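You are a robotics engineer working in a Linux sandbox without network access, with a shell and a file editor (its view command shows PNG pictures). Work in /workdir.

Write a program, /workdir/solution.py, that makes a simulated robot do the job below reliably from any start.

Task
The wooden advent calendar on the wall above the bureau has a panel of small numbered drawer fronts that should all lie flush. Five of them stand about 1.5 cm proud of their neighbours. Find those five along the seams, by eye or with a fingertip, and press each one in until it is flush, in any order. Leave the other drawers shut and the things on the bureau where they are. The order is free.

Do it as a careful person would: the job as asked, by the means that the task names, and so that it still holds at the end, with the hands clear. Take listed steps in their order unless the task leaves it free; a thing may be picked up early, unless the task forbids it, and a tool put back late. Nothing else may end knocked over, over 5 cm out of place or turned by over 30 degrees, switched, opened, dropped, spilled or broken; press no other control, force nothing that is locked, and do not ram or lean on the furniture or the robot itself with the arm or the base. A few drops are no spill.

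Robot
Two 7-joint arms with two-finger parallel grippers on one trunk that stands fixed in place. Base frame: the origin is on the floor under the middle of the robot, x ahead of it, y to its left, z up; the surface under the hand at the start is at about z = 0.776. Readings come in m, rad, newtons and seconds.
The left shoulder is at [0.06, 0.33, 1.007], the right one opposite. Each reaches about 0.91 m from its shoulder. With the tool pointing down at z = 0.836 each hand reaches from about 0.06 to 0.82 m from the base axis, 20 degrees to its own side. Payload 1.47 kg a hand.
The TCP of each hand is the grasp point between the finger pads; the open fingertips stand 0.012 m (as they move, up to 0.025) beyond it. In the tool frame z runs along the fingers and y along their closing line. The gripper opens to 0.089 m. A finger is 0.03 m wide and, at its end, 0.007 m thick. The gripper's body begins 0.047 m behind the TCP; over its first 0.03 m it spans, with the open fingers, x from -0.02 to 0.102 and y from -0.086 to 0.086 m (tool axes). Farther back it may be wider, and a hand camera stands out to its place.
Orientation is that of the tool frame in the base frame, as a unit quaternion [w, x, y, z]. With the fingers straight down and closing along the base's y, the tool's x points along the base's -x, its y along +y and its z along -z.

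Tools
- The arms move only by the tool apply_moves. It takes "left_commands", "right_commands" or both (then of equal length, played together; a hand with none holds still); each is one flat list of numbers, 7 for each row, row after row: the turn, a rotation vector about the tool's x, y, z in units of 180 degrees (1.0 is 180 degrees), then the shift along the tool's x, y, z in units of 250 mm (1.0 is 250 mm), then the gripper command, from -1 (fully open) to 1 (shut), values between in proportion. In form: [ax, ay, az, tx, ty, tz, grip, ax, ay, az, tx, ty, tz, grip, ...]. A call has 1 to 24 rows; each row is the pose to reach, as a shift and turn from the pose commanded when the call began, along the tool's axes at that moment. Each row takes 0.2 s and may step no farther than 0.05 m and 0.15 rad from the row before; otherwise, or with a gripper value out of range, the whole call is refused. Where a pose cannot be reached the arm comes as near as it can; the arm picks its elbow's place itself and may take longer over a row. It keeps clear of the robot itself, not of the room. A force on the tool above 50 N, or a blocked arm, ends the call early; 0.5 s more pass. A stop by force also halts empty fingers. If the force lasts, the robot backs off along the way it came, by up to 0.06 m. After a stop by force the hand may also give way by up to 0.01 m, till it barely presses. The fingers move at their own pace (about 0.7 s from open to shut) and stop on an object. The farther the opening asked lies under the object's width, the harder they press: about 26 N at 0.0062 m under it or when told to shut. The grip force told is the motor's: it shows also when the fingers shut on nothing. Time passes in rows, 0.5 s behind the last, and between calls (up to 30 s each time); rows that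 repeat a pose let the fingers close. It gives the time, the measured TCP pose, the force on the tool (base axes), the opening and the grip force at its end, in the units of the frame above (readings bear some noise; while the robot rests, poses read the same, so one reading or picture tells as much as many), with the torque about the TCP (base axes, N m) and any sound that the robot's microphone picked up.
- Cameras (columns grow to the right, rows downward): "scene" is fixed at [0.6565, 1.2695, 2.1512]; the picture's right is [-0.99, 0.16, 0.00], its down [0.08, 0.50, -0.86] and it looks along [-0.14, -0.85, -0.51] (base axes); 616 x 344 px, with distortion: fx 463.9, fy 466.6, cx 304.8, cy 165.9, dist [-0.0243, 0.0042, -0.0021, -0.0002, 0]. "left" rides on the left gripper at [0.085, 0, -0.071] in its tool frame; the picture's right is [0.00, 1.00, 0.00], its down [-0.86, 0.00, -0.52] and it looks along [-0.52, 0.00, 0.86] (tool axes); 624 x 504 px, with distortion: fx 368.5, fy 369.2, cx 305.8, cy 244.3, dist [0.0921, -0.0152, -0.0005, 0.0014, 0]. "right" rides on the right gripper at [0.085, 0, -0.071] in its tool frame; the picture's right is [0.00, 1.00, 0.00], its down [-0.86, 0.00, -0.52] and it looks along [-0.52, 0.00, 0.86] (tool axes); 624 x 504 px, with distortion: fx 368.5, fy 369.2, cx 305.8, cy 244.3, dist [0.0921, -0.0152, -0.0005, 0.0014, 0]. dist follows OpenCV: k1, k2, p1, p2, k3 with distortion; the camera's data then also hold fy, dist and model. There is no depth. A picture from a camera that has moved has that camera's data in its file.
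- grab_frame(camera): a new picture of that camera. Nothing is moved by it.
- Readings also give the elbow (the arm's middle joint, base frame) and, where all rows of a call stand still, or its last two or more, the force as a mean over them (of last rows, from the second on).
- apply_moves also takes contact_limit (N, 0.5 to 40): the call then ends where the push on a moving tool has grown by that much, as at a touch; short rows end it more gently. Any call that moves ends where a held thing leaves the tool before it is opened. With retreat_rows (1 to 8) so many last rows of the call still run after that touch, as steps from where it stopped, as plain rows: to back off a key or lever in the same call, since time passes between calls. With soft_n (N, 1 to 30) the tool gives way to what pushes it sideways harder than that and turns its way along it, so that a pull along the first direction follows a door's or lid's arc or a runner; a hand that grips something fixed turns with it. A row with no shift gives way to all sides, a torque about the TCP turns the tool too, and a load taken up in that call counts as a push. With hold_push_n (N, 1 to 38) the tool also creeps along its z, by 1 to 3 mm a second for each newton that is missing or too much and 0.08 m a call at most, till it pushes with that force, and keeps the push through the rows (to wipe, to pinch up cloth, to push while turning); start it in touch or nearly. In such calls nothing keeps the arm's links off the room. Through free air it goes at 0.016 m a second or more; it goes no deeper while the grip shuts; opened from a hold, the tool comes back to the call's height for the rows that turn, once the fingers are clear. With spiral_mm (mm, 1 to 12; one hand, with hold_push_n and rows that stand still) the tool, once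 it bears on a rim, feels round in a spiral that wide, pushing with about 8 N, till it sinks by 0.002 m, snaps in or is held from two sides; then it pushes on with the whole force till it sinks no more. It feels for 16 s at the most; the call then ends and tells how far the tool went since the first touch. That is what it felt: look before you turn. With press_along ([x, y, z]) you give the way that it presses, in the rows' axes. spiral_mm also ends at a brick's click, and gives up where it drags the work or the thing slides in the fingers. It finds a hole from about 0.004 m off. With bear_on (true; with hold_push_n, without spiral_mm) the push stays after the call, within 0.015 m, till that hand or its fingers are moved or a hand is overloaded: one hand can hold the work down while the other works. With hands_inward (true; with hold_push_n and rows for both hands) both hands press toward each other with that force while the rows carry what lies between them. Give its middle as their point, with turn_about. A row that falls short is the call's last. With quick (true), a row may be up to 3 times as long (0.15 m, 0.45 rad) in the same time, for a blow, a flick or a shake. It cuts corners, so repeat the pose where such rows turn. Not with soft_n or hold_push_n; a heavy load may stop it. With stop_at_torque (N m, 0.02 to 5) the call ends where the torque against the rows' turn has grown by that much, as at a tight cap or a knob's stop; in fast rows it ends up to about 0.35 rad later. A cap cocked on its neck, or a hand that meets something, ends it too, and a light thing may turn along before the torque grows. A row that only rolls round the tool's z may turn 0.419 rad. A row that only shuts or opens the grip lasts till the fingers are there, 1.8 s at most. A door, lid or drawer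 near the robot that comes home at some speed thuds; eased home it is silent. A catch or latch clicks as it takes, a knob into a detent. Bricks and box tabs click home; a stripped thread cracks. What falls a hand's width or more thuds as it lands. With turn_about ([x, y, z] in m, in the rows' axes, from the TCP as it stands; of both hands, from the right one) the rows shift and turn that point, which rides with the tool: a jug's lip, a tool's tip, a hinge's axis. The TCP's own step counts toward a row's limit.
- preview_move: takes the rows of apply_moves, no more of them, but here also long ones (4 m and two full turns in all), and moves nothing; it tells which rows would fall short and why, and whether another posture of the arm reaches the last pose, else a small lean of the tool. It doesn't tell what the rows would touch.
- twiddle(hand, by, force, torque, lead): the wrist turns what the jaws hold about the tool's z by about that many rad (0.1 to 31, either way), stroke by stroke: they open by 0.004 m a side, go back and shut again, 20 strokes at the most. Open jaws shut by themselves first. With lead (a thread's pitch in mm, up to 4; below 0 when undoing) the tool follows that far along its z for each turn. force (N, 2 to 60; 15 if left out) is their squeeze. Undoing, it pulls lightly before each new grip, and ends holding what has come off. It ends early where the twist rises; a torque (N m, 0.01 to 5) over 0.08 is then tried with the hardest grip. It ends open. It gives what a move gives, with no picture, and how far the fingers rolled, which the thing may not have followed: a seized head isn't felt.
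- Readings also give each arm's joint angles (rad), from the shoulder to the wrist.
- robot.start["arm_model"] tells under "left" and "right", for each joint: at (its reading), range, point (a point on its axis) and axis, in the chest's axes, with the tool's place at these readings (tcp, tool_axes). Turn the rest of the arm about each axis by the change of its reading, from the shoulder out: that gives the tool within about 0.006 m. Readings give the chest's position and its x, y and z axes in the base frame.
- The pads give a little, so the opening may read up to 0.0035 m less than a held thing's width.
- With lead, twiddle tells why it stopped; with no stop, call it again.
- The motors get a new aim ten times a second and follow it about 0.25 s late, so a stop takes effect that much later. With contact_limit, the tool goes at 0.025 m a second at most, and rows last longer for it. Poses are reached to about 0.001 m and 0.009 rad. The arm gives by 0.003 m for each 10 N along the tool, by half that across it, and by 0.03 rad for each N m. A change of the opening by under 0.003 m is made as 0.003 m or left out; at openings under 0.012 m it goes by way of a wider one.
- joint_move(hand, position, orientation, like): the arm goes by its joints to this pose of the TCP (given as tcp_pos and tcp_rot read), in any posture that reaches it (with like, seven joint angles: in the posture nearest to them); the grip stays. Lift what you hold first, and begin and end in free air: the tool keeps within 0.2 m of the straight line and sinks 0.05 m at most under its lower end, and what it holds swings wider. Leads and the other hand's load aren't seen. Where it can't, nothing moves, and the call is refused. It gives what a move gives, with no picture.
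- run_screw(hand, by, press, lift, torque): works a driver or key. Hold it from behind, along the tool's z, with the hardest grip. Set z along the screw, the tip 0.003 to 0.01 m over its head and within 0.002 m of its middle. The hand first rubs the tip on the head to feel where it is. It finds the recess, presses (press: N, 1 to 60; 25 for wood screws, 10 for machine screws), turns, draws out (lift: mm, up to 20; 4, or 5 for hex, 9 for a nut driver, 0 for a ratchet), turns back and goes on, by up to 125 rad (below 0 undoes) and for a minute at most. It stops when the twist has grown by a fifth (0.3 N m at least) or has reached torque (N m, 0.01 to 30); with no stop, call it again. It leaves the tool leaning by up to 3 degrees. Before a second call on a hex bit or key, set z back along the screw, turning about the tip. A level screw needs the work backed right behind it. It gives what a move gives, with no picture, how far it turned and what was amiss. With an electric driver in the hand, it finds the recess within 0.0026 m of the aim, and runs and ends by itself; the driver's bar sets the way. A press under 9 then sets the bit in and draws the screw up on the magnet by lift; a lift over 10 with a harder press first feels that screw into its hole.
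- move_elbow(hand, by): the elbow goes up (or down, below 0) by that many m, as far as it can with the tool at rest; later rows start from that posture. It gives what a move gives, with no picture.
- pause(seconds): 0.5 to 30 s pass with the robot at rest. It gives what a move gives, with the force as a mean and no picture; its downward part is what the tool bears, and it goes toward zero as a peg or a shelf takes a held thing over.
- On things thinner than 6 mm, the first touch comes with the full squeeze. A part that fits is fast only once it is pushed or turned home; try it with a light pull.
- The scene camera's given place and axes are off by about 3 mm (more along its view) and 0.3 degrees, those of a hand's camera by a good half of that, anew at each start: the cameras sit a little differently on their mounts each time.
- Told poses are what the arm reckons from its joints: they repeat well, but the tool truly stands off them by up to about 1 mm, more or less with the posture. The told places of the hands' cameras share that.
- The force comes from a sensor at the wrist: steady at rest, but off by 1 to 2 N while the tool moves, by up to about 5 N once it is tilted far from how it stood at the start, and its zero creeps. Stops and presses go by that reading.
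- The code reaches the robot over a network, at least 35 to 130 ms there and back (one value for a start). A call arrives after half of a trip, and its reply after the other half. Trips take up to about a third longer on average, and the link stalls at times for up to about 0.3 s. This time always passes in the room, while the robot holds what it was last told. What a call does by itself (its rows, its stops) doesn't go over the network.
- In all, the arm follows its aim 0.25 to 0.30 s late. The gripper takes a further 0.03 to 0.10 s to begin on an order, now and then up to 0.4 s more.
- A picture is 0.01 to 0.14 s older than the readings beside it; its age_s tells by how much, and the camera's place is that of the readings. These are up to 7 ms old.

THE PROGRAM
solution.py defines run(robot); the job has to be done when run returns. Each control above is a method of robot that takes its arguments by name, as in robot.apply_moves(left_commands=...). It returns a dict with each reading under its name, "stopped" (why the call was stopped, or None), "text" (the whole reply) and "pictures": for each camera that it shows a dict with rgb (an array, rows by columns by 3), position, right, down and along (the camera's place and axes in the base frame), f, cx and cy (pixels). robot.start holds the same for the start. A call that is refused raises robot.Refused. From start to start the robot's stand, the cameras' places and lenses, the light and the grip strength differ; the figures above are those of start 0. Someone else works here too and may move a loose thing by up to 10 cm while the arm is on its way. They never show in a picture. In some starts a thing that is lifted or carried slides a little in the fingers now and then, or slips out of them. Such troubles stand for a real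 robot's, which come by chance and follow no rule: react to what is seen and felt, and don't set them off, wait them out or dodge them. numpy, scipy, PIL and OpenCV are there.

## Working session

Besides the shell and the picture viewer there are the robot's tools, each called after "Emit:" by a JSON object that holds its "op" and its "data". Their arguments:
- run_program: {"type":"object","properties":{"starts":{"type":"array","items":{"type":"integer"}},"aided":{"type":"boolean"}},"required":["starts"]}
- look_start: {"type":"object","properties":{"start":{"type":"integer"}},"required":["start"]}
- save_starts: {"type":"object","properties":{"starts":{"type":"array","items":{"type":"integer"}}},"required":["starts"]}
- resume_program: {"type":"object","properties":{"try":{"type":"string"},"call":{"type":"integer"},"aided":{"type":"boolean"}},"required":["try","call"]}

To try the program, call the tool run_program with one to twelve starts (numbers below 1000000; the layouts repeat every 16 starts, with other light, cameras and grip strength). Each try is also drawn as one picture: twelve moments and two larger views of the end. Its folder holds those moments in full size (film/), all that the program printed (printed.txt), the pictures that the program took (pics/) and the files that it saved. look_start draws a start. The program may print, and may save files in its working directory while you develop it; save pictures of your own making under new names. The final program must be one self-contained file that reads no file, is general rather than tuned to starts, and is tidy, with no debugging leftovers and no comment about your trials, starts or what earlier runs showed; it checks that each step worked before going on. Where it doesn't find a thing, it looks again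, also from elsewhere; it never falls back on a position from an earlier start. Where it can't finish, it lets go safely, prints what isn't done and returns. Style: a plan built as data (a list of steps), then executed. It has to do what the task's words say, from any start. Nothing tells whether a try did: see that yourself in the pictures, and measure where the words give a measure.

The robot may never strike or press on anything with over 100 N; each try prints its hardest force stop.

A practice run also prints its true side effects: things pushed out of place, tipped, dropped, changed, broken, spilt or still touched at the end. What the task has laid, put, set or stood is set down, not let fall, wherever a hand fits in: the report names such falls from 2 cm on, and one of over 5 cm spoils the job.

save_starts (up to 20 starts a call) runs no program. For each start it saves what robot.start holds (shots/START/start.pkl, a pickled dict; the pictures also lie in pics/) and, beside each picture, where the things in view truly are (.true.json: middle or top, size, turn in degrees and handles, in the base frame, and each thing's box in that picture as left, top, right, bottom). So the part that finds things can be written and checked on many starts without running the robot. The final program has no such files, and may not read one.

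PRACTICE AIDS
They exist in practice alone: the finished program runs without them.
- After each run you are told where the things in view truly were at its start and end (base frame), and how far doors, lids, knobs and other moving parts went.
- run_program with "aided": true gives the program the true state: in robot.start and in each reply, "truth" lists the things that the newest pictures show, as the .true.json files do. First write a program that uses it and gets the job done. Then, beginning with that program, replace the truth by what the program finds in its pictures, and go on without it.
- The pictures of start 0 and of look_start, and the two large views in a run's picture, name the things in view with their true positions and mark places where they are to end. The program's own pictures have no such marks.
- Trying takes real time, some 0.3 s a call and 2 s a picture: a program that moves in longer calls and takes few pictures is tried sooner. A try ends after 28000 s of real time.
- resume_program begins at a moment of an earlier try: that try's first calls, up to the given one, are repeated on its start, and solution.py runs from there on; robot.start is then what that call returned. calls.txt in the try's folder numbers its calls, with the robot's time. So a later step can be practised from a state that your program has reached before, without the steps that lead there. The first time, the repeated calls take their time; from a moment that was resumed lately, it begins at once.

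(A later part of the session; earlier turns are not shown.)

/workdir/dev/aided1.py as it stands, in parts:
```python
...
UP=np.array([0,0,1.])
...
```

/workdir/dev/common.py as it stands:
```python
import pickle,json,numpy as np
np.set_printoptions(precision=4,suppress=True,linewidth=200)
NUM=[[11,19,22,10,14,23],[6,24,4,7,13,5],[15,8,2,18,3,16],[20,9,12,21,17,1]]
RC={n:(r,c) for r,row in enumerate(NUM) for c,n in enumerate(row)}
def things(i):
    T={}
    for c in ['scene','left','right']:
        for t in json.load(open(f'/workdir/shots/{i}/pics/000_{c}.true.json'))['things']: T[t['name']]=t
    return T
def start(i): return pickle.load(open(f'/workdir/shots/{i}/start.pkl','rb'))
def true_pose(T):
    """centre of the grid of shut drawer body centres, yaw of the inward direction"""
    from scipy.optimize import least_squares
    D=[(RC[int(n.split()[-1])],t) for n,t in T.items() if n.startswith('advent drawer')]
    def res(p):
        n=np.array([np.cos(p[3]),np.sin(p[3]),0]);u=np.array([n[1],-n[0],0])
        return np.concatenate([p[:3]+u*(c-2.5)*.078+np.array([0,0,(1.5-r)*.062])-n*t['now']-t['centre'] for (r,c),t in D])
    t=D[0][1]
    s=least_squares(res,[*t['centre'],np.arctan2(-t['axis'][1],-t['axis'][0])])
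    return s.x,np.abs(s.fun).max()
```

Emit:
{"op": "run_program", "data": {"starts": [0,3,6,8,14,15], "aided": true}}

```text
start 0: the program ran to its end; ended at 20 s after 19 calls; force stops 0; side effects: none; picture: runs/005_start0/film.png
truly, at the start (base frame, m): advent drawer 9 middle [0.624, -0.744, 1.035], slid to 0.015 (shut 0.0, open 0.09); advent drawer 18 middle [0.502, -0.842, 1.097], slid to 0.015 (shut 0.0, open 0.09); advent drawer 4 middle [0.563, -0.793, 1.159], slid to 0.015 (shut 0.0, open 0.09); advent drawer 14 middle [0.442, -0.89, 1.221], slid to 0.015 (shut 0.0, open 0.09); advent drawer 19 middle [0.624, -0.744, 1.221], slid to 0.015 (shut 0.0, open 0.09); small bauble middle [0.061, -0.855, 1.035], turned 99.0 degrees; advent drawer 23 middle [0.39, -0.951, 1.221], slid to 0.0 (shut 0.0, open 0.09); advent drawer 10 middle [0.512, -0.853, 1.221], slid to 0.0 (shut 0.0, open 0.09)
truly, at the end (base frame, m): advent drawer 9 middle [0.624, -0.744, 1.035], slid to 0.015 (shut 0.0, open 0.09); advent drawer 18 middle [0.502, -0.842, 1.097], slid to 0.015 (shut 0.0, open 0.09); advent drawer 4 middle [0.563, -0.793, 1.159], slid to 0.015 (shut 0.0, open 0.09); advent drawer 14 middle [0.442, -0.89, 1.221], slid to 0.015 (shut 0.0, open 0.09); advent drawer 19 middle [0.624, -0.744, 1.221], slid to 0.015 (shut 0.0, open 0.09); advent drawer 3 middle [0.451, -0.902, 1.097], slid to 0.0 (shut 0.0, open 0.09); advent drawer 17 middle [0.451, -0.902, 1.035], slid to 0.0 (shut 0.0, open 0.09); advent drawer 16 middle [0.39, -0.951, 1.097], slid to 0.0 (shut 0.0, open 0.09); advent drawer 1 middle [0.39, -0.951, 1.035], slid to 0.0 (shut 0.0, open 0.09); advent drawer 13 middle [0.451, -0.902, 1.159], slid to 0.0 (shut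 0.0, open 0.09); advent drawer 21 middle [0.512, -0.853, 1.035], slid to 0.0 (shut 0.0, open 0.09); advent drawer 5 middle [0.39, -0.951, 1.159], slid to 0.0 (shut 0.0, open 0.09); advent drawer 7 middle [0.512, -0.853, 1.159], slid to 0.0 (shut 0.0, open 0.09); foil-wrapped chocolate middle [0.568, -0.799, 1.034], turned -51.0 degrees; advent drawer 2 middle [0.573, -0.804, 1.097], slid to 0.0 (shut 0.0, open 0.09); advent drawer 12 middle [0.573, -0.804, 1.035], slid to 0.0 (shut 0.0, open 0.09)
truly, parts that move: advent drawer 9 slides from 0 (shut) to 90 (open) mm: 15 at the start, 15 to 15 on the way, 15 at the end; advent drawer 18 slides from 0 (shut) to 90 (open) mm: 15 at the start, 15 to 15 on the way, 15 at the end; advent drawer 4 slides from 0 (shut) to 90 (open) mm: 15 at the start, 15 to 15 on the way, 15 at the end; advent drawer 14 slides from 0 (shut) to 90 (open) mm: 15 at the start, 15 to 15 on the way, 15 at the end; advent drawer 19 slides from 0 (shut) to 90 (open) mm: 15 at the start, 15 to 15 on the way, 15 at the end; advent drawer 23 slides from 0 (shut) to 90 (open) mm: 0 at the start, 0 to 0 on the way, 0 at the end; advent drawer 10 slides from 0 (shut) to 90 (open) mm: 0 at the start, 0 to 0 on the way, 0 at the end; advent drawer 22 slides from 0 (shut) to 90 (open) mm: 0 at the start, 0 to 0 on the way, 0 at the end

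start 3: the program ran to its end; ended at 23 s after 19 calls; force stops 0; side effects: none; picture: runs/005_start3/film.png
truly, at the start (base frame, m): advent drawer 9 middle [0.617, -0.084, 1.043], slid to 0.015 (shut 0.0, open 0.09); advent drawer 18 middle [0.623, -0.239, 1.105], slid to 0.015 (shut 0.0, open 0.09); advent drawer 4 middle [0.62, -0.162, 1.167], slid to 0.015 (shut 0.0, open 0.09); advent drawer 14 middle [0.627, -0.317, 1.229], slid to 0.015 (shut 0.0, open 0.09); advent drawer 19 middle [0.617, -0.084, 1.229], slid to 0.015 (shut 0.0, open 0.09); foil-wrapped chocolate middle [0.62, -0.318, 1.228], turned 3.0 degrees; foil-wrapped chocolate middle [0.609, -0.084, 1.228], turned 3.0 degrees; advent drawer 10 middle [0.638, -0.239, 1.229], slid to 0.0 (shut 0.0, open 0.09); advent drawer 22 middle [0.635, -0.161, 1.229], slid to 0.0 (shut 0.0, open 0.09); advent drawer 7 middle [0.638, -0.239, 1.167], slid to 0.0 (shut 0.0, open 0.09)
truly, at the end (base frame, m): advent drawer 9 middle [0.617, -0.084, 1.043], slid to 0.015 (shut 0.0, open 0.09); advent drawer 18 middle [0.623, -0.239, 1.105], slid to 0.015 (shut 0.0, open 0.09); advent drawer 4 middle [0.62, -0.162, 1.167], slid to 0.015 (shut 0.0, open 0.09); advent drawer 14 middle [0.627, -0.317, 1.229], slid to 0.015 (shut 0.0, open 0.09); advent drawer 19 middle [0.617, -0.084, 1.229], slid to 0.015 (shut 0.0, open 0.09); foil-wrapped chocolate middle [0.635, -0.317, 1.042], turned 3.0 degrees; advent drawer 3 middle [0.642, -0.317, 1.105], slid to 0.0 (shut 0.0, open 0.09); advent drawer 17 middle [0.642, -0.317, 1.043], slid to 0.0 (shut 0.0, open 0.09); foil-wrapped chocolate middle [0.616, -0.24, 1.104], turned 3.0 degrees; foil-wrapped chocolate middle [0.638, -0.395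, 1.104], turned 3.0 degrees; advent drawer 16 middle [0.645, -0.395, 1.105], slid to 0.0 (shut 0.0, open 0.09); advent drawer 1 middle [0.645, -0.395, 1.043], slid to 0.0 (shut 0.0, open 0.09); advent drawer 13 middle [0.642, -0.317, 1.167], slid to 0.0 (shut 0.0, open 0.09); advent drawer 21 middle [0.638, -0.239, 1.043], slid to 0.0 (shut 0.0, open 0.09); advent drawer 5 middle [0.645, -0.395, 1.167], slid to 0.0 (shut 0.0, open 0.09); advent drawer 7 middle [0.638, -0.239, 1.167], slid to 0.0 (shut 0.0, open 0.09)
truly, parts that move: advent drawer 9 slides from 0 (shut) to 90 (open) mm: 15 at the start, 15 to 15 on the way, 15 at the end; advent drawer 18 slides from 0 (shut) to 90 (open) mm: 15 at the start, 15 to 15 on the way, 15 at the end; advent drawer 4 slides from 0 (shut) to 90 (open) mm: 15 at the start, 15 to 15 on the way, 15 at the end; advent drawer 14 slides from 0 (shut) to 90 (open) mm: 15 at the start, 15 to 15 on the way, 15 at the end; advent drawer 19 slides from 0 (shut) to 90 (open) mm: 15 at the start, 15 to 15 on the way, 15 at the end; advent drawer 10 slides from 0 (shut) to 90 (open) mm: 0 at the start, 0 to 0 on the way, 0 at the end; advent drawer 22 slides from 0 (shut) to 90 (open) mm: 0 at the start, 0 to 0 on the way, 0 at the end; advent drawer 7 slides from 0 (shut) to 90 (open) mm: 0 at the start, 0 to 0 on the way, 0 at the end

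start 6: the program ran to its end; ended at 23 s after 20 calls; force stops 0; side effects: none; picture: runs/005_start6/film.png
truly, at the start (base frame, m): advent drawer 9 middle [0.773, 0.089, 1.039], slid to 0.015 (shut 0.0, open 0.09); advent drawer 18 middle [0.772, -0.067, 1.101], slid to 0.015 (shut 0.0, open 0.09); advent drawer 4 middle [0.773, 0.011, 1.163], slid to 0.015 (shut 0.0, open 0.09); advent drawer 14 middle [0.772, -0.145, 1.225], slid to 0.015 (shut 0.0, open 0.09); advent drawer 19 middle [0.773, 0.089, 1.225], slid to 0.015 (shut 0.0, open 0.09); small bauble middle [0.593, -0.403, 1.22], turned 110.0 degrees
truly, at the end (base frame, m): advent drawer 9 middle [0.773, 0.089, 1.039], slid to 0.015 (shut 0.0, open 0.09); advent drawer 18 middle [0.772, -0.067, 1.101], slid to 0.015 (shut 0.0, open 0.09); advent drawer 4 middle [0.773, 0.011, 1.163], slid to 0.015 (shut 0.0, open 0.09); advent drawer 14 middle [0.772, -0.145, 1.225], slid to 0.015 (shut 0.0, open 0.09); advent drawer 19 middle [0.773, 0.089, 1.225], slid to 0.015 (shut 0.0, open 0.09); advent drawer 3 middle [0.787, -0.145, 1.101], slid to 0.0 (shut 0.0, open 0.09); advent drawer 17 middle [0.787, -0.145, 1.039], slid to 0.0 (shut 0.0, open 0.09); advent drawer 16 middle [0.787, -0.223, 1.101], slid to 0.0 (shut 0.0, open 0.09); advent drawer 1 middle [0.787, -0.223, 1.039], slid to 0.0 (shut 0.0, open 0.09); foil-wrapped chocolate middle [0.765, -0.067, 1.101], turned 0.0 degrees; advent drawer 13 middle [0.787, -0.145, 1.163], slid to 0.0 (shut 0.0, open 0.09); advent drawer 5 middle [0.787, -0.223, 1.163], slid to 0.0 (shut 0.0, open 0.09); advent drawer 21 middle [0.787, -0.067, 1.039], slid to 0.0 (shut 0.0, open 0.09); foil-wrapped chocolate middle [0.765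, -0.145, 1.225], turned 0.0 degrees; advent drawer 7 middle [0.787, -0.067, 1.163], slid to 0.0 (shut 0.0, open 0.09); foil-wrapped chocolate middle [0.779, -0.223, 1.225], turned 0.0 degrees
truly, parts that move: advent drawer 9 slides from 0 (shut) to 90 (open) mm: 15 at the start, 15 to 15 on the way, 15 at the end; advent drawer 18 slides from 0 (shut) to 90 (open) mm: 15 at the start, 15 to 15 on the way, 15 at the end; advent drawer 4 slides from 0 (shut) to 90 (open) mm: 15 at the start, 15 to 15 on the way, 15 at the end; advent drawer 14 slides from 0 (shut) to 90 (open) mm: 15 at the start, 15 to 15 on the way, 15 at the end; advent drawer 19 slides from 0 (shut) to 90 (open) mm: 15 at the start, 15 to 15 on the way, 15 at the end; advent drawer 10 slides from 0 (shut) to 90 (open) mm: 0 at the start, 0 to 0 on the way, 0 at the end; advent drawer 22 slides from 0 (shut) to 90 (open) mm: 0 at the start, 0 to 0 on the way, 0 at the end; advent drawer 7 slides from 0 (shut) to 90 (open) mm: 0 at the start, 0 to 0 on the way, 0 at the end

start 8: the program ran to its end; ended at 20 s after 19 calls; force stops 0; side effects: none; picture: runs/005_start8/film.png
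truly, at the start (base frame, m): advent drawer 9 middle [0.043, 0.981, 1.044], slid to 0.015 (shut 0.0, open 0.09); advent drawer 18 middle [0.198, 0.969, 1.106], slid to 0.015 (shut 0.0, open 0.09); advent drawer 4 middle [0.121, 0.975, 1.168], slid to 0.015 (shut 0.0, open 0.09); advent drawer 14 middle [0.276, 0.963, 1.23], slid to 0.015 (shut 0.0, open 0.09); advent drawer 19 middle [0.043, 0.981, 1.23], slid to 0.015 (shut 0.0, open 0.09); foil-wrapped chocolate middle [0.042, 0.974, 1.23], turned 85.0 degrees; advent drawer 22 middle [0.122, 0.99, 1.23], slid to 0.0 (shut 0.0, open 0.09); advent drawer 10 middle [0.2, 0.984, 1.23], slid to 0.0 (shut 0.0, open 0.09); advent drawer 11 middle [-0.034, 1.002, 1.23], slid to 0.0 (shut 0.0, open 0.09); foil-wrapped chocolate middle [0.276, 0.955, 1.23], turned 85.0 degrees; advent drawer 24 middle [0.044, 0.996, 1.168], slid to 0.0 (shut 0.0, open 0.09); advent drawer 7 middle [0.2, 0.984, 1.168], slid to 0.0 (shut 0.0, open 0.09); advent drawer 6 middle [-0.034, 1.002, 1.168], slid to 0.0 (shut 0.0, open 0.09); foil-wrapped chocolate middle [0.198, 0.962, 1.106], turned 85.0 degrees; advent drawer 2 middle [0.122, 0.99, 1.106], slid to 0.0 (shut 0.0, open 0.09); advent drawer 8 middle [0.044, 0.996, 1.106], slid to 0.0 (shut 0.0, open 0.09)
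truly, at the end (base frame, m): advent drawer 9 middle [0.043, 0.981, 1.044], slid to 0.015 (shut 0.0, open 0.09); advent drawer 18 middle [0.198, 0.969, 1.106], slid to 0.015 (shut 0.0, open 0.09); advent drawer 4 middle [0.121, 0.975, 1.168], slid to 0.015 (shut 0.0, open 0.09); advent drawer 14 middle [0.276, 0.963, 1.23], slid to 0.015 (shut 0.0, open 0.09); advent drawer 19 middle [0.043, 0.981, 1.23], slid to 0.015 (shut 0.0, open 0.09); foil-wrapped chocolate middle [0.198, 0.962, 1.106], turned 85.0 degrees; advent drawer 3 middle [0.277, 0.977, 1.106], slid to 0.0 (shut 0.0, open 0.09); advent drawer 17 middle [0.277, 0.977, 1.044], slid to 0.0 (shut 0.0, open 0.09); advent drawer 21 middle [0.2, 0.984, 1.044], slid to 0.0 (shut 0.0, open 0.09); advent drawer 13 middle [0.277, 0.977, 1.168], slid to 0.0 (shut 0.0, open 0.09); advent drawer 16 middle [0.355, 0.971, 1.106], slid to 0.0 (shut 0.0, open 0.09); advent drawer 1 middle [0.355, 0.971, 1.044], slid to 0.0 (shut 0.0, open 0.09); advent drawer 7 middle [0.2, 0.984, 1.168], slid to 0.0 (shut 0.0, open 0.09); advent drawer 5 middle [0.355, 0.971, 1.168], slid to 0.0 (shut 0.0, open 0.09); foil-wrapped chocolate middle [0.276, 0.955, 1.23], turned 85.0 degrees; advent drawer 2 middle [0.122, 0.99, 1.106], slid to 0.0 (shut 0.0, open 0.09)
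truly, parts that move: advent drawer 9 slides from 0 (shut) to 90 (open) mm: 15 at the start, 15 to 15 on the way, 15 at the end; advent drawer 18 slides from 0 (shut) to 90 (open) mm: 15 at the start, 15 to 15 on the way, 15 at the end; advent drawer 4 slides from 0 (shut) to 90 (open) mm: 15 at the start, 15 to 15 on the way, 15 at the end; advent drawer 14 slides from 0 (shut) to 90 (open) mm: 15 at the start, 15 to 15 on the way, 15 at the end; advent drawer 19 slides from 0 (shut) to 90 (open) mm: 15 at the start, 15 to 15 on the way, 15 at the end; advent drawer 22 slides from 0 (shut) to 90 (open) mm: 0 at the start, 0 to 0 on the way, 0 at the end; advent drawer 10 slides from 0 (shut) to 90 (open) mm: 0 at the start, 0 to 0 on the way, 0 at the end; advent drawer 11 slides from 0 (shut) to 90 (open) mm: 0 at the start, 0 to 0 on the way, 0 at the end

start 14: the program ran to its end; ended at 23 s after 20 calls; force stops 0; side effects: none; picture: runs/005_start14/film.png
truly, at the start (base frame, m): advent drawer 9 middle [0.697, 0.229, 1.039], slid to 0.015 (shut 0.0, open 0.09); advent drawer 18 middle [0.711, 0.074, 1.101], slid to 0.015 (shut 0.0, open 0.09); advent drawer 4 middle [0.704, 0.152, 1.163], slid to 0.015 (shut 0.0, open 0.09); advent drawer 14 middle [0.718, -0.004, 1.225], slid to 0.015 (shut 0.0, open 0.09); advent drawer 19 middle [0.697, 0.229, 1.225], slid to 0.015 (shut 0.0, open 0.09); small bauble middle [0.565, -0.278, 1.219], turned 115.0 degrees; small bauble middle [0.479, -0.301, 1.039], turned 155.0 degrees; small bauble middle [0.494, -0.389, 1.129], turned -165.0 degrees; small bauble middle [0.632, -0.249, 1.129], turned 75.0 degrees; foil-wrapped chocolate middle [0.711, -0.004, 1.225], turned 5.0 degrees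; small bauble middle [0.553, -0.432, 1.219], turned -125.0 degrees; advent drawer 23 middle [0.74, -0.08, 1.225], slid to 0.0 (shut 0.0, open 0.09)
truly, at the end (base frame, m): advent drawer 9 middle [0.697, 0.229, 1.039], slid to 0.015 (shut 0.0, open 0.09); advent drawer 18 middle [0.711, 0.074, 1.101], slid to 0.015 (shut 0.0, open 0.09); advent drawer 4 middle [0.704, 0.152, 1.163], slid to 0.015 (shut 0.0, open 0.09); advent drawer 14 middle [0.718, -0.004, 1.225], slid to 0.015 (shut 0.0, open 0.09); advent drawer 19 middle [0.697, 0.229, 1.225], slid to 0.015 (shut 0.0, open 0.09); advent drawer 3 middle [0.733, -0.002, 1.101], slid to 0.0 (shut 0.0, open 0.09); advent drawer 17 middle [0.733, -0.002, 1.039], slid to 0.0 (shut 0.0, open 0.09); advent drawer 21 middle [0.726, 0.076, 1.039], slid to 0.0 (shut 0.0, open 0.09); advent drawer 13 middle [0.733, -0.002, 1.163], slid to 0.0 (shut 0.0, open 0.09); advent drawer 16 middle [0.74, -0.08, 1.101], slid to 0.0 (shut 0.0, open 0.09); advent drawer 1 middle [0.74, -0.08, 1.039], slid to 0.0 (shut 0.0, open 0.09); advent drawer 7 middle [0.726, 0.076, 1.163], slid to 0.0 (shut 0.0, open 0.09); advent drawer 5 middle [0.74, -0.08, 1.163], slid to 0.0 (shut 0.0, open 0.09); foil-wrapped chocolate middle [0.711, -0.004, 1.225], turned 5.0 degrees; advent drawer 2 middle [0.719, 0.153, 1.101], slid to 0.0 (shut 0.0, open 0.09); advent drawer 12 middle [0.719, 0.153, 1.039], slid to 0.0 (shut 0.0, open 0.09)
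truly, parts that move: advent drawer 9 slides from 0 (shut) to 90 (open) mm: 15 at the start, 15 to 15 on the way, 15 at the end; advent drawer 18 slides from 0 (shut) to 90 (open) mm: 15 at the start, 15 to 15 on the way, 15 at the end; advent drawer 4 slides from 0 (shut) to 90 (open) mm: 15 at the start, 15 to 15 on the way, 15 at the end; advent drawer 14 slides from 0 (shut) to 90 (open) mm: 15 at the start, 15 to 15 on the way, 15 at the end; advent drawer 19 slides from 0 (shut) to 90 (open) mm: 15 at the start, 15 to 15 on the way, 15 at the end; advent drawer 23 slides from 0 (shut) to 90 (open) mm: 0 at the start, 0 to 0 on the way, 0 at the end; christmas tree boughs turns from 0 (shut) to 360 (open) degrees: 0 at the start, 0 to 0 on the way, 0 at the end; advent drawer 22 slides from 0 (shut) to 90 (open) mm: 0 at the start, 0 to 0 on the way, 0 at the end

start 15: the program ran to its end; ended at 22 s after 19 calls; force stops 0; side effects: none; picture: runs/005_start15/film.png
truly, at the start (base frame, m): advent drawer 9 middle [0.565, 0.649, 1.029], slid to 0.015 (shut 0.0, open 0.09); advent drawer 18 middle [0.681, 0.545, 1.091], slid to 0.015 (shut 0.0, open 0.09); advent drawer 4 middle [0.623, 0.597, 1.153], slid to 0.015 (shut 0.0, open 0.09); advent drawer 14 middle [0.739, 0.493, 1.215], slid to 0.015 (shut 0.0, open 0.09); advent drawer 19 middle [0.565, 0.649, 1.215], slid to 0.015 (shut 0.0, open 0.09); advent drawer 11 middle [0.518, 0.713, 1.215], slid to 0.0 (shut 0.0, open 0.09); advent drawer 6 middle [0.518, 0.713, 1.153], slid to 0.0 (shut 0.0, open 0.09); foil-wrapped chocolate middle [0.561, 0.644, 1.215], turned 48.0 degrees; foil-wrapped chocolate middle [0.513, 0.708, 1.091], turned 48.0 degrees; advent drawer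 15 middle [0.518, 0.713, 1.091], slid to 0.0 (shut 0.0, open 0.09)
truly, at the end (base frame, m): advent drawer 9 middle [0.565, 0.649, 1.029], slid to 0.015 (shut 0.0, open 0.09); advent drawer 18 middle [0.681, 0.545, 1.091], slid to 0.015 (shut 0.0, open 0.09); advent drawer 4 middle [0.623, 0.597, 1.153], slid to 0.015 (shut 0.0, open 0.09); advent drawer 14 middle [0.739, 0.493, 1.215], slid to 0.015 (shut 0.0, open 0.09); advent drawer 19 middle [0.565, 0.649, 1.215], slid to 0.015 (shut 0.0, open 0.09); foil-wrapped chocolate middle [0.676, 0.54, 1.091], turned 48.0 degrees; advent drawer 3 middle [0.749, 0.504, 1.091], slid to 0.0 (shut 0.0, open 0.09); advent drawer 17 middle [0.749, 0.504, 1.029], slid to 0.0 (shut 0.0, open 0.09); advent drawer 21 middle [0.691, 0.556, 1.029], slid to 0.0 (shut 0.0, open 0.09); advent drawer 13 middle [0.749, 0.504, 1.153], slid to 0.0 (shut 0.0, open 0.09); advent drawer 16 middle [0.807, 0.451, 1.091], slid to 0.0 (shut 0.0, open 0.09); advent drawer 1 middle [0.807, 0.451, 1.029], slid to 0.0 (shut 0.0, open 0.09); advent drawer 7 middle [0.691, 0.556, 1.153], slid to 0.0 (shut 0.0, open 0.09); advent drawer 5 middle [0.807, 0.451, 1.153], slid to 0.0 (shut 0.0, open 0.09); advent drawer 2 middle [0.633, 0.608, 1.091], slid to 0.0 (shut 0.0, open 0.09); advent drawer 12 middle [0.633, 0.608, 1.029], slid to 0.0 (shut 0.0, open 0.09)
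truly, parts that move: advent drawer 9 slides from 0 (shut) to 90 (open) mm: 15 at the start, 15 to 15 on the way, 15 at the end; advent drawer 18 slides from 0 (shut) to 90 (open) mm: 15 at the start, 15 to 15 on the way, 15 at the end; advent drawer 4 slides from 0 (shut) to 90 (open) mm: 15 at the start, 15 to 15 on the way, 15 at the end; advent drawer 14 slides from 0 (shut) to 90 (open) mm: 15 at the start, 15 to 15 on the way, 15 at the end; advent drawer 19 slides from 0 (shut) to 90 (open) mm: 15 at the start, 15 to 15 on the way, 15 at the end; advent drawer 11 slides from 0 (shut) to 90 (open) mm: 0 at the start, 0 to 0 on the way, 0 at the end; advent drawer 6 slides from 0 (shut) to 90 (open) mm: 0 at the start, 0 to 0 on the way, 0 at the end; advent drawer 15 slides from 0 (shut) to 90 (open) mm: 0 at the start, 0 to 0 on the way, 0 at the end
```

```bash
cd /workdir; for s in 0 3 6 8 14 15; do echo $s $(grep -o 'err [0-9.]* [0-9.]*' runs/005_start$s/log.txt | cut -d' ' -f2) $(grep -vc 'None)' runs/005_start$s/log.txt); tail -1 runs/005_start$s/log.txt; echo; done
cat > dev/rect.py <<'EOF'
from common import *
import cv2
from PIL import Image
def proj(p,X):
    d=X-p['position'];z=d@p['along'];x=d@p['right']/z;y=d@p['down']/z
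    k1,k2,p1,p2,k3=p['dist'];r=x*x+y*y;g=1+r*(k1+r*(k2+r*k3))
    return p['cx']+p['f']*(x*g+2*p1*x*y+p2*(r+2*x*x)),p['cy']+p['fy']*(y*g+p1*(r+2*y*y)+2*p2*x*y)
D=pickle.load(open('../runs/005_start3/views.pkl','rb'));p=D['pose'];yaw=p[3]
n=np.array([np.cos(yaw),np.sin(yaw),0]);u=np.array([n[1],-n[0],0]);UP=np.array([0,0,1.]);O=p[:3]-n*.045+UP*.011
U,V=np.meshgrid(np.arange(-260,261)*.001,-np.arange(-140,141)*.001)
out=[]
for pic in D['pics']:
    a,b=proj(pic,O+U[...,None]*u+V[...,None]*UP)
    im=cv2.remap(pic['rgb'],a.astype('f4'),b.astype('f4'),cv2.INTER_LINEAR)
    if len(out)==4: 
        print('col',[(int(140-k),int(im[k,260+39+24,1])) for k in list(range(12,26))+list(range(68,88))+list(range(130,142))])
        print('row',[(int(k-260),int(im[140-28,k,1])) for k in list(range(258,268))+list(range(330,346))])
    for c in range(7): im[:,260+(c-3)*78]=[0,255,255]
    for r in range(5): im[140+(r-2)*62]=[0,255,255]
    out.append(im)
Image.fromarray(np.vstack([np.hstack(out[k:k+3]) for k in (0,3,6)])).save('../pics/z.png')
EOF
cd dev; python3 rect.py
```

```text
0 0.0004 0.0005 0.0014 0.0006 0.0007 0.0012 0.0012 0.0007 0.0004 0
('view', 'right', 'err 0.0004 0.004', 'q', [-1.527, 0.333, 0.581, 2.548, 0.005, -1.367, -0.185], 'el', [0.095, -0.466, 1.2689], None)
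3 0.0013 0.0015 0.0017 0.0013 0.0006 0.0016 0.0010 0.0010 0.0009 0
('view', 'right', 'err 0.0009 0.008', 'q', [0.068, 0.01, -0.061, 2.934, 0.019, -1.48, -0.005], 'el', [0.1161, -0.3289, 1.2989], None)
6 0.0008 0.0014 0.0007 0.0007 0.0012 0.0012 0.0011 0.0009 0.0003 0.0010 0
('view', 'right', 'err 0.0010 0.005', 'q', [0.461, -0.033, -0.178, 2.358, -3.03, 0.867, 3.056], 'el', [0.102, -0.32, 1.3019], None)
8 0.0012 0.0007 0.0012 0.0004 0.0013 0.0010 0.0011 0.0005 0.0014 0
('view', 'left', 'err 0.0014 0.005', 'q', [-1.981, 0.407, 0.974, 2.553, 0.192, -1.407, -0.394], 'el', [0.0429, 0.4781, 1.2642], None)
14 0.0009 0.0009 0.0006 0.0015 0.0008 0.0003 0.0011 0.0005 0.0006 0.0005 0
('view', 'left', 'err 0.0005 0.003', 'q', [-1.25, -1.189, 1.78, 2.231, 0.703, -0.611, 0.62], 'el', [0.0216, 0.052, 1.1062], None)
15 0.0008 0.0004 0.0018 0.0011 0.0007 0.0008 0.0011 0.0008 0.0007 0
('view', 'left', 'err 0.0007 0.003', 'q', [-1.782, -1.398, 1.653, 2.393, 0.562, -0.482, 0.934], 'el', [0.172, 0.0579, 1.0529], None)
col [(128, 46), (127, 42), (126, 42), (125, 41), (124, 41), (123, 19), (122, 19), (121, 27), (120, 98), (119, 106), (118, 106), (117, 106), (116, 106), (115, 105), (72, 91), (71, 91), (70, 91), (69, 89), (68, 38), (67, 29), (66, 26), (65, 26), (64, 28), (63, 30), (62, 16), (61, 1), (60, 0), (59, 102), (58, 148), (57, 154), (56, 158), (55, 159), (54, 161), (53, 161), (10, 144), (9, 145), (8, 144), (7, 146), (6, 68), (5, 23), (4, 21), (3, 23), (2, 26), (1, 25), (0, 27), (-1, 31)]
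row [(-2, 29), (-1, 18), (0, 11), (1, 18), (2, 17), (3, 16), (4, 18), (5, 17), (6, 21), (7, 116), (70, 163), (71, 162), (72, 164), (73, 165), (74, 162), (75, 164), (76, 75), (77, 14), (78, 22), (79, 20), (80, 22), (81, 24), (82, 24), (83, 30), (84, 29), (85, 81)]
```

View /workdir/pics/z.png

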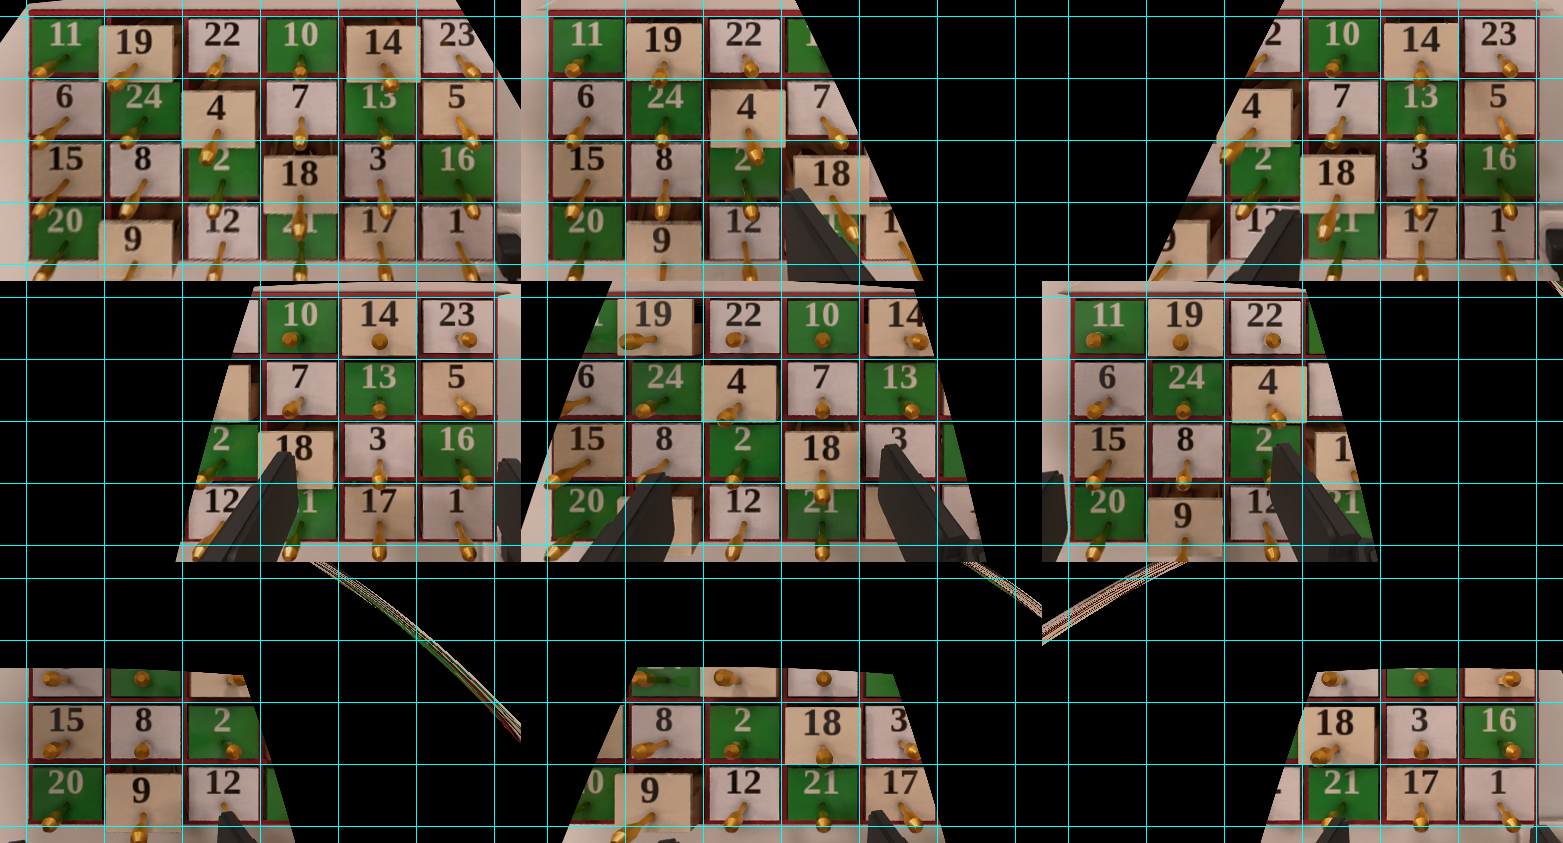

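```bash
cd /workdir; cut -d"'" -f9- runs/005_start6/log.txt; echo;  cut -d"'" -f9- runs/005_start15/log.txt; echo; cut -d"'" -f9- runs/005_start8/log.txt;  echo; head -c 700 runs/005_start6/calls.txt; python3 -c "
from PIL import Image
import numpy as np,glob
m=np.median([np.array(Image.open(f).convert('L')) for f in glob.glob('shots/*/pics/000_[lr]*.png')],axis=0)
for r in range(290,504,20): 
    d=np.flatnonzero(np.diff(np.r_[0,m[r]<75,0]));print(r,d)"
```

```text
, [0.101, -0.251, -0.264, 1.105, -0.077, 2.272, -2.288], 'el', [0.0381, 0.3461, 1.3029], None)
, [0.145, -0.538, 0.323, 2.231, -0.677, 0.26, 0.894], 'el', [-0.0481, -0.3289, 1.2841], None)
, [-1.0, -0.37, 1.497, 1.813, -1.438, 0.223, 1.854], 'el', [0.0489, -0.2151, 1.281], None)
, [0.19, -0.34, 0.007, 2.047, -2.658, -0.003, 2.658], 'el', [0.0129, -0.3389, 1.301], None)
, [0.586, -0.257, -0.291, 2.325, -2.993, 0.686, 2.936], 'el', [0.0471, -0.3568, 1.3031], None)
, [0.682, -0.07, -0.122, 2.166, -2.609, 0.77, 2.669], 'el', [0.0879, -0.3148, 1.3031], None)
, [0.778, 0.187, 0.0, 1.881, -2.339, 0.869, 2.454], 'el', [0.136, -0.255, 1.285], None)
, [0.75, 0.356, 0.009, 1.874, -2.417, 0.925, 2.581], 'el', [0.1699, -0.2271, 1.2628], None)
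, [0.613, 0.124, -0.063, 2.171, -2.683, 0.885, 2.806], 'el', [0.134, -0.282, 1.2911], None)
, [0.461, -0.033, -0.178, 2.358, -3.03, 0.867, 3.056], 'el', [0.102, -0.32, 1.3019], None)

, [-0.576, -1.04, 0.365, 2.531, -0.307, 0.44, 0.651], 'el', [-0.1209, 0.19, 1.197], None)
, [-0.756, -0.939, 0.073, 2.831, -0.445, -0.201, 0.487], 'el', [-0.0869, 0.186, 1.2222], None)
, [-1.309, -0.946, 1.059, 2.354, -0.157, 0.002, 0.955], 'el', [0.0468, 0.103, 1.1988], None)
, [-1.676, -1.4, 1.332, 2.447, 0.073, -0.387, 1.232], 'el', [0.1409, 0.0499, 1.0691], None)
, [-1.716, -1.258, 1.22, 2.754, -0.037, -0.784, 1.169], 'el', [0.1479, 0.0669, 1.114], None)
, [-1.977, -1.018, 1.059, 2.897, -0.269, -1.223, 1.051], 'el', [0.1951, 0.1319, 1.1829], None)
, [-2.269, -1.049, 1.557, 2.866, 0.049, -1.396, 1.044], 'el', [0.263, 0.1691, 1.153], None)
, [-1.883, -1.176, 1.623, 2.719, 0.34, -0.915, 0.99], 'el', [0.193, 0.088, 1.1168], None)
, [-1.782, -1.398, 1.653, 2.393, 0.562, -0.482, 0.934], 'el', [0.172, 0.0579, 1.0529], None)

, [-1.272, -1.009, -0.113, 2.555, -0.319, 0.342, 0.237], 'el', [-0.0099, 0.1209, 1.2069], None)
, [-1.733, -0.654, -0.007, 2.662, -0.367, -0.316, 0.328], 'el', [0.082, 0.1949, 1.2709], None)
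, [-1.595, -0.63, 0.304, 2.616, -0.262, -0.319, 0.415], 'el', [0.079, 0.1979, 1.273], None)
, [-2.22, -0.173, 1.077, 2.635, 0.178, -1.126, 0.049], 'el', [0.1121, 0.3379, 1.3], None)
, [-2.302, -0.236, 0.812, 2.714, -0.059, -1.15, 0.204], 'el', [0.11, 0.331, 1.2999], None)
, [-2.407, -0.194, 0.719, 2.702, -0.063, -1.152, 0.162], 'el', [0.0959, 0.3441, 1.3022], None)
, [-2.37, 0.272, 0.803, 2.646, 0.014, -1.377, -0.197], 'el', [0.0051, 0.436, 1.279], None)
, [-2.236, 0.293, 0.89, 2.653, 0.028, -1.382, -0.241], 'el', [0.0199, 0.4472, 1.2779], None)
, [-1.981, 0.407, 0.974, 2.553, 0.192, -1.407, -0.394], 'el', [0.0429, 0.4781, 1.2642], None)

1 2.8 s apply_moves
2 5.8 s apply_moves
3 9.0 s apply_moves
4 9.1 s grab_frame
5 10.9 s apply_moves
6 11.0 s grab_frame
7 13.5 s apply_moves
8 13.6 s grab_frame
9 14.8 s apply_moves
10 14.9 s grab_frame
11 16.5 s apply_moves
12 16.6 s grab_frame
13 18.2 s apply_moves
14 18.3 s grab_frame
15 19.7 s apply_moves
16 19.8 s grab_frame
17 21.5 s apply_moves
18 21.5 s grab_frame
19 23.2 s apply_moves
20 23.2 s grab_frame
290 [ 6 10]
310 [  0  29  30  32  40  41  42  43 117 148 468 492]
330 [  0  38 103 156 456 507]
350 [ 90 160 450 522]
370 [ 73 165 446 538]
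390 [ 59 163 447 552]
410 [ 45 155 456 567]
430 [ 30 148 464 580]
450 [ 12 139 472 598]
470 [  0 132 481 624]
490 [  0 124 489 624]
```

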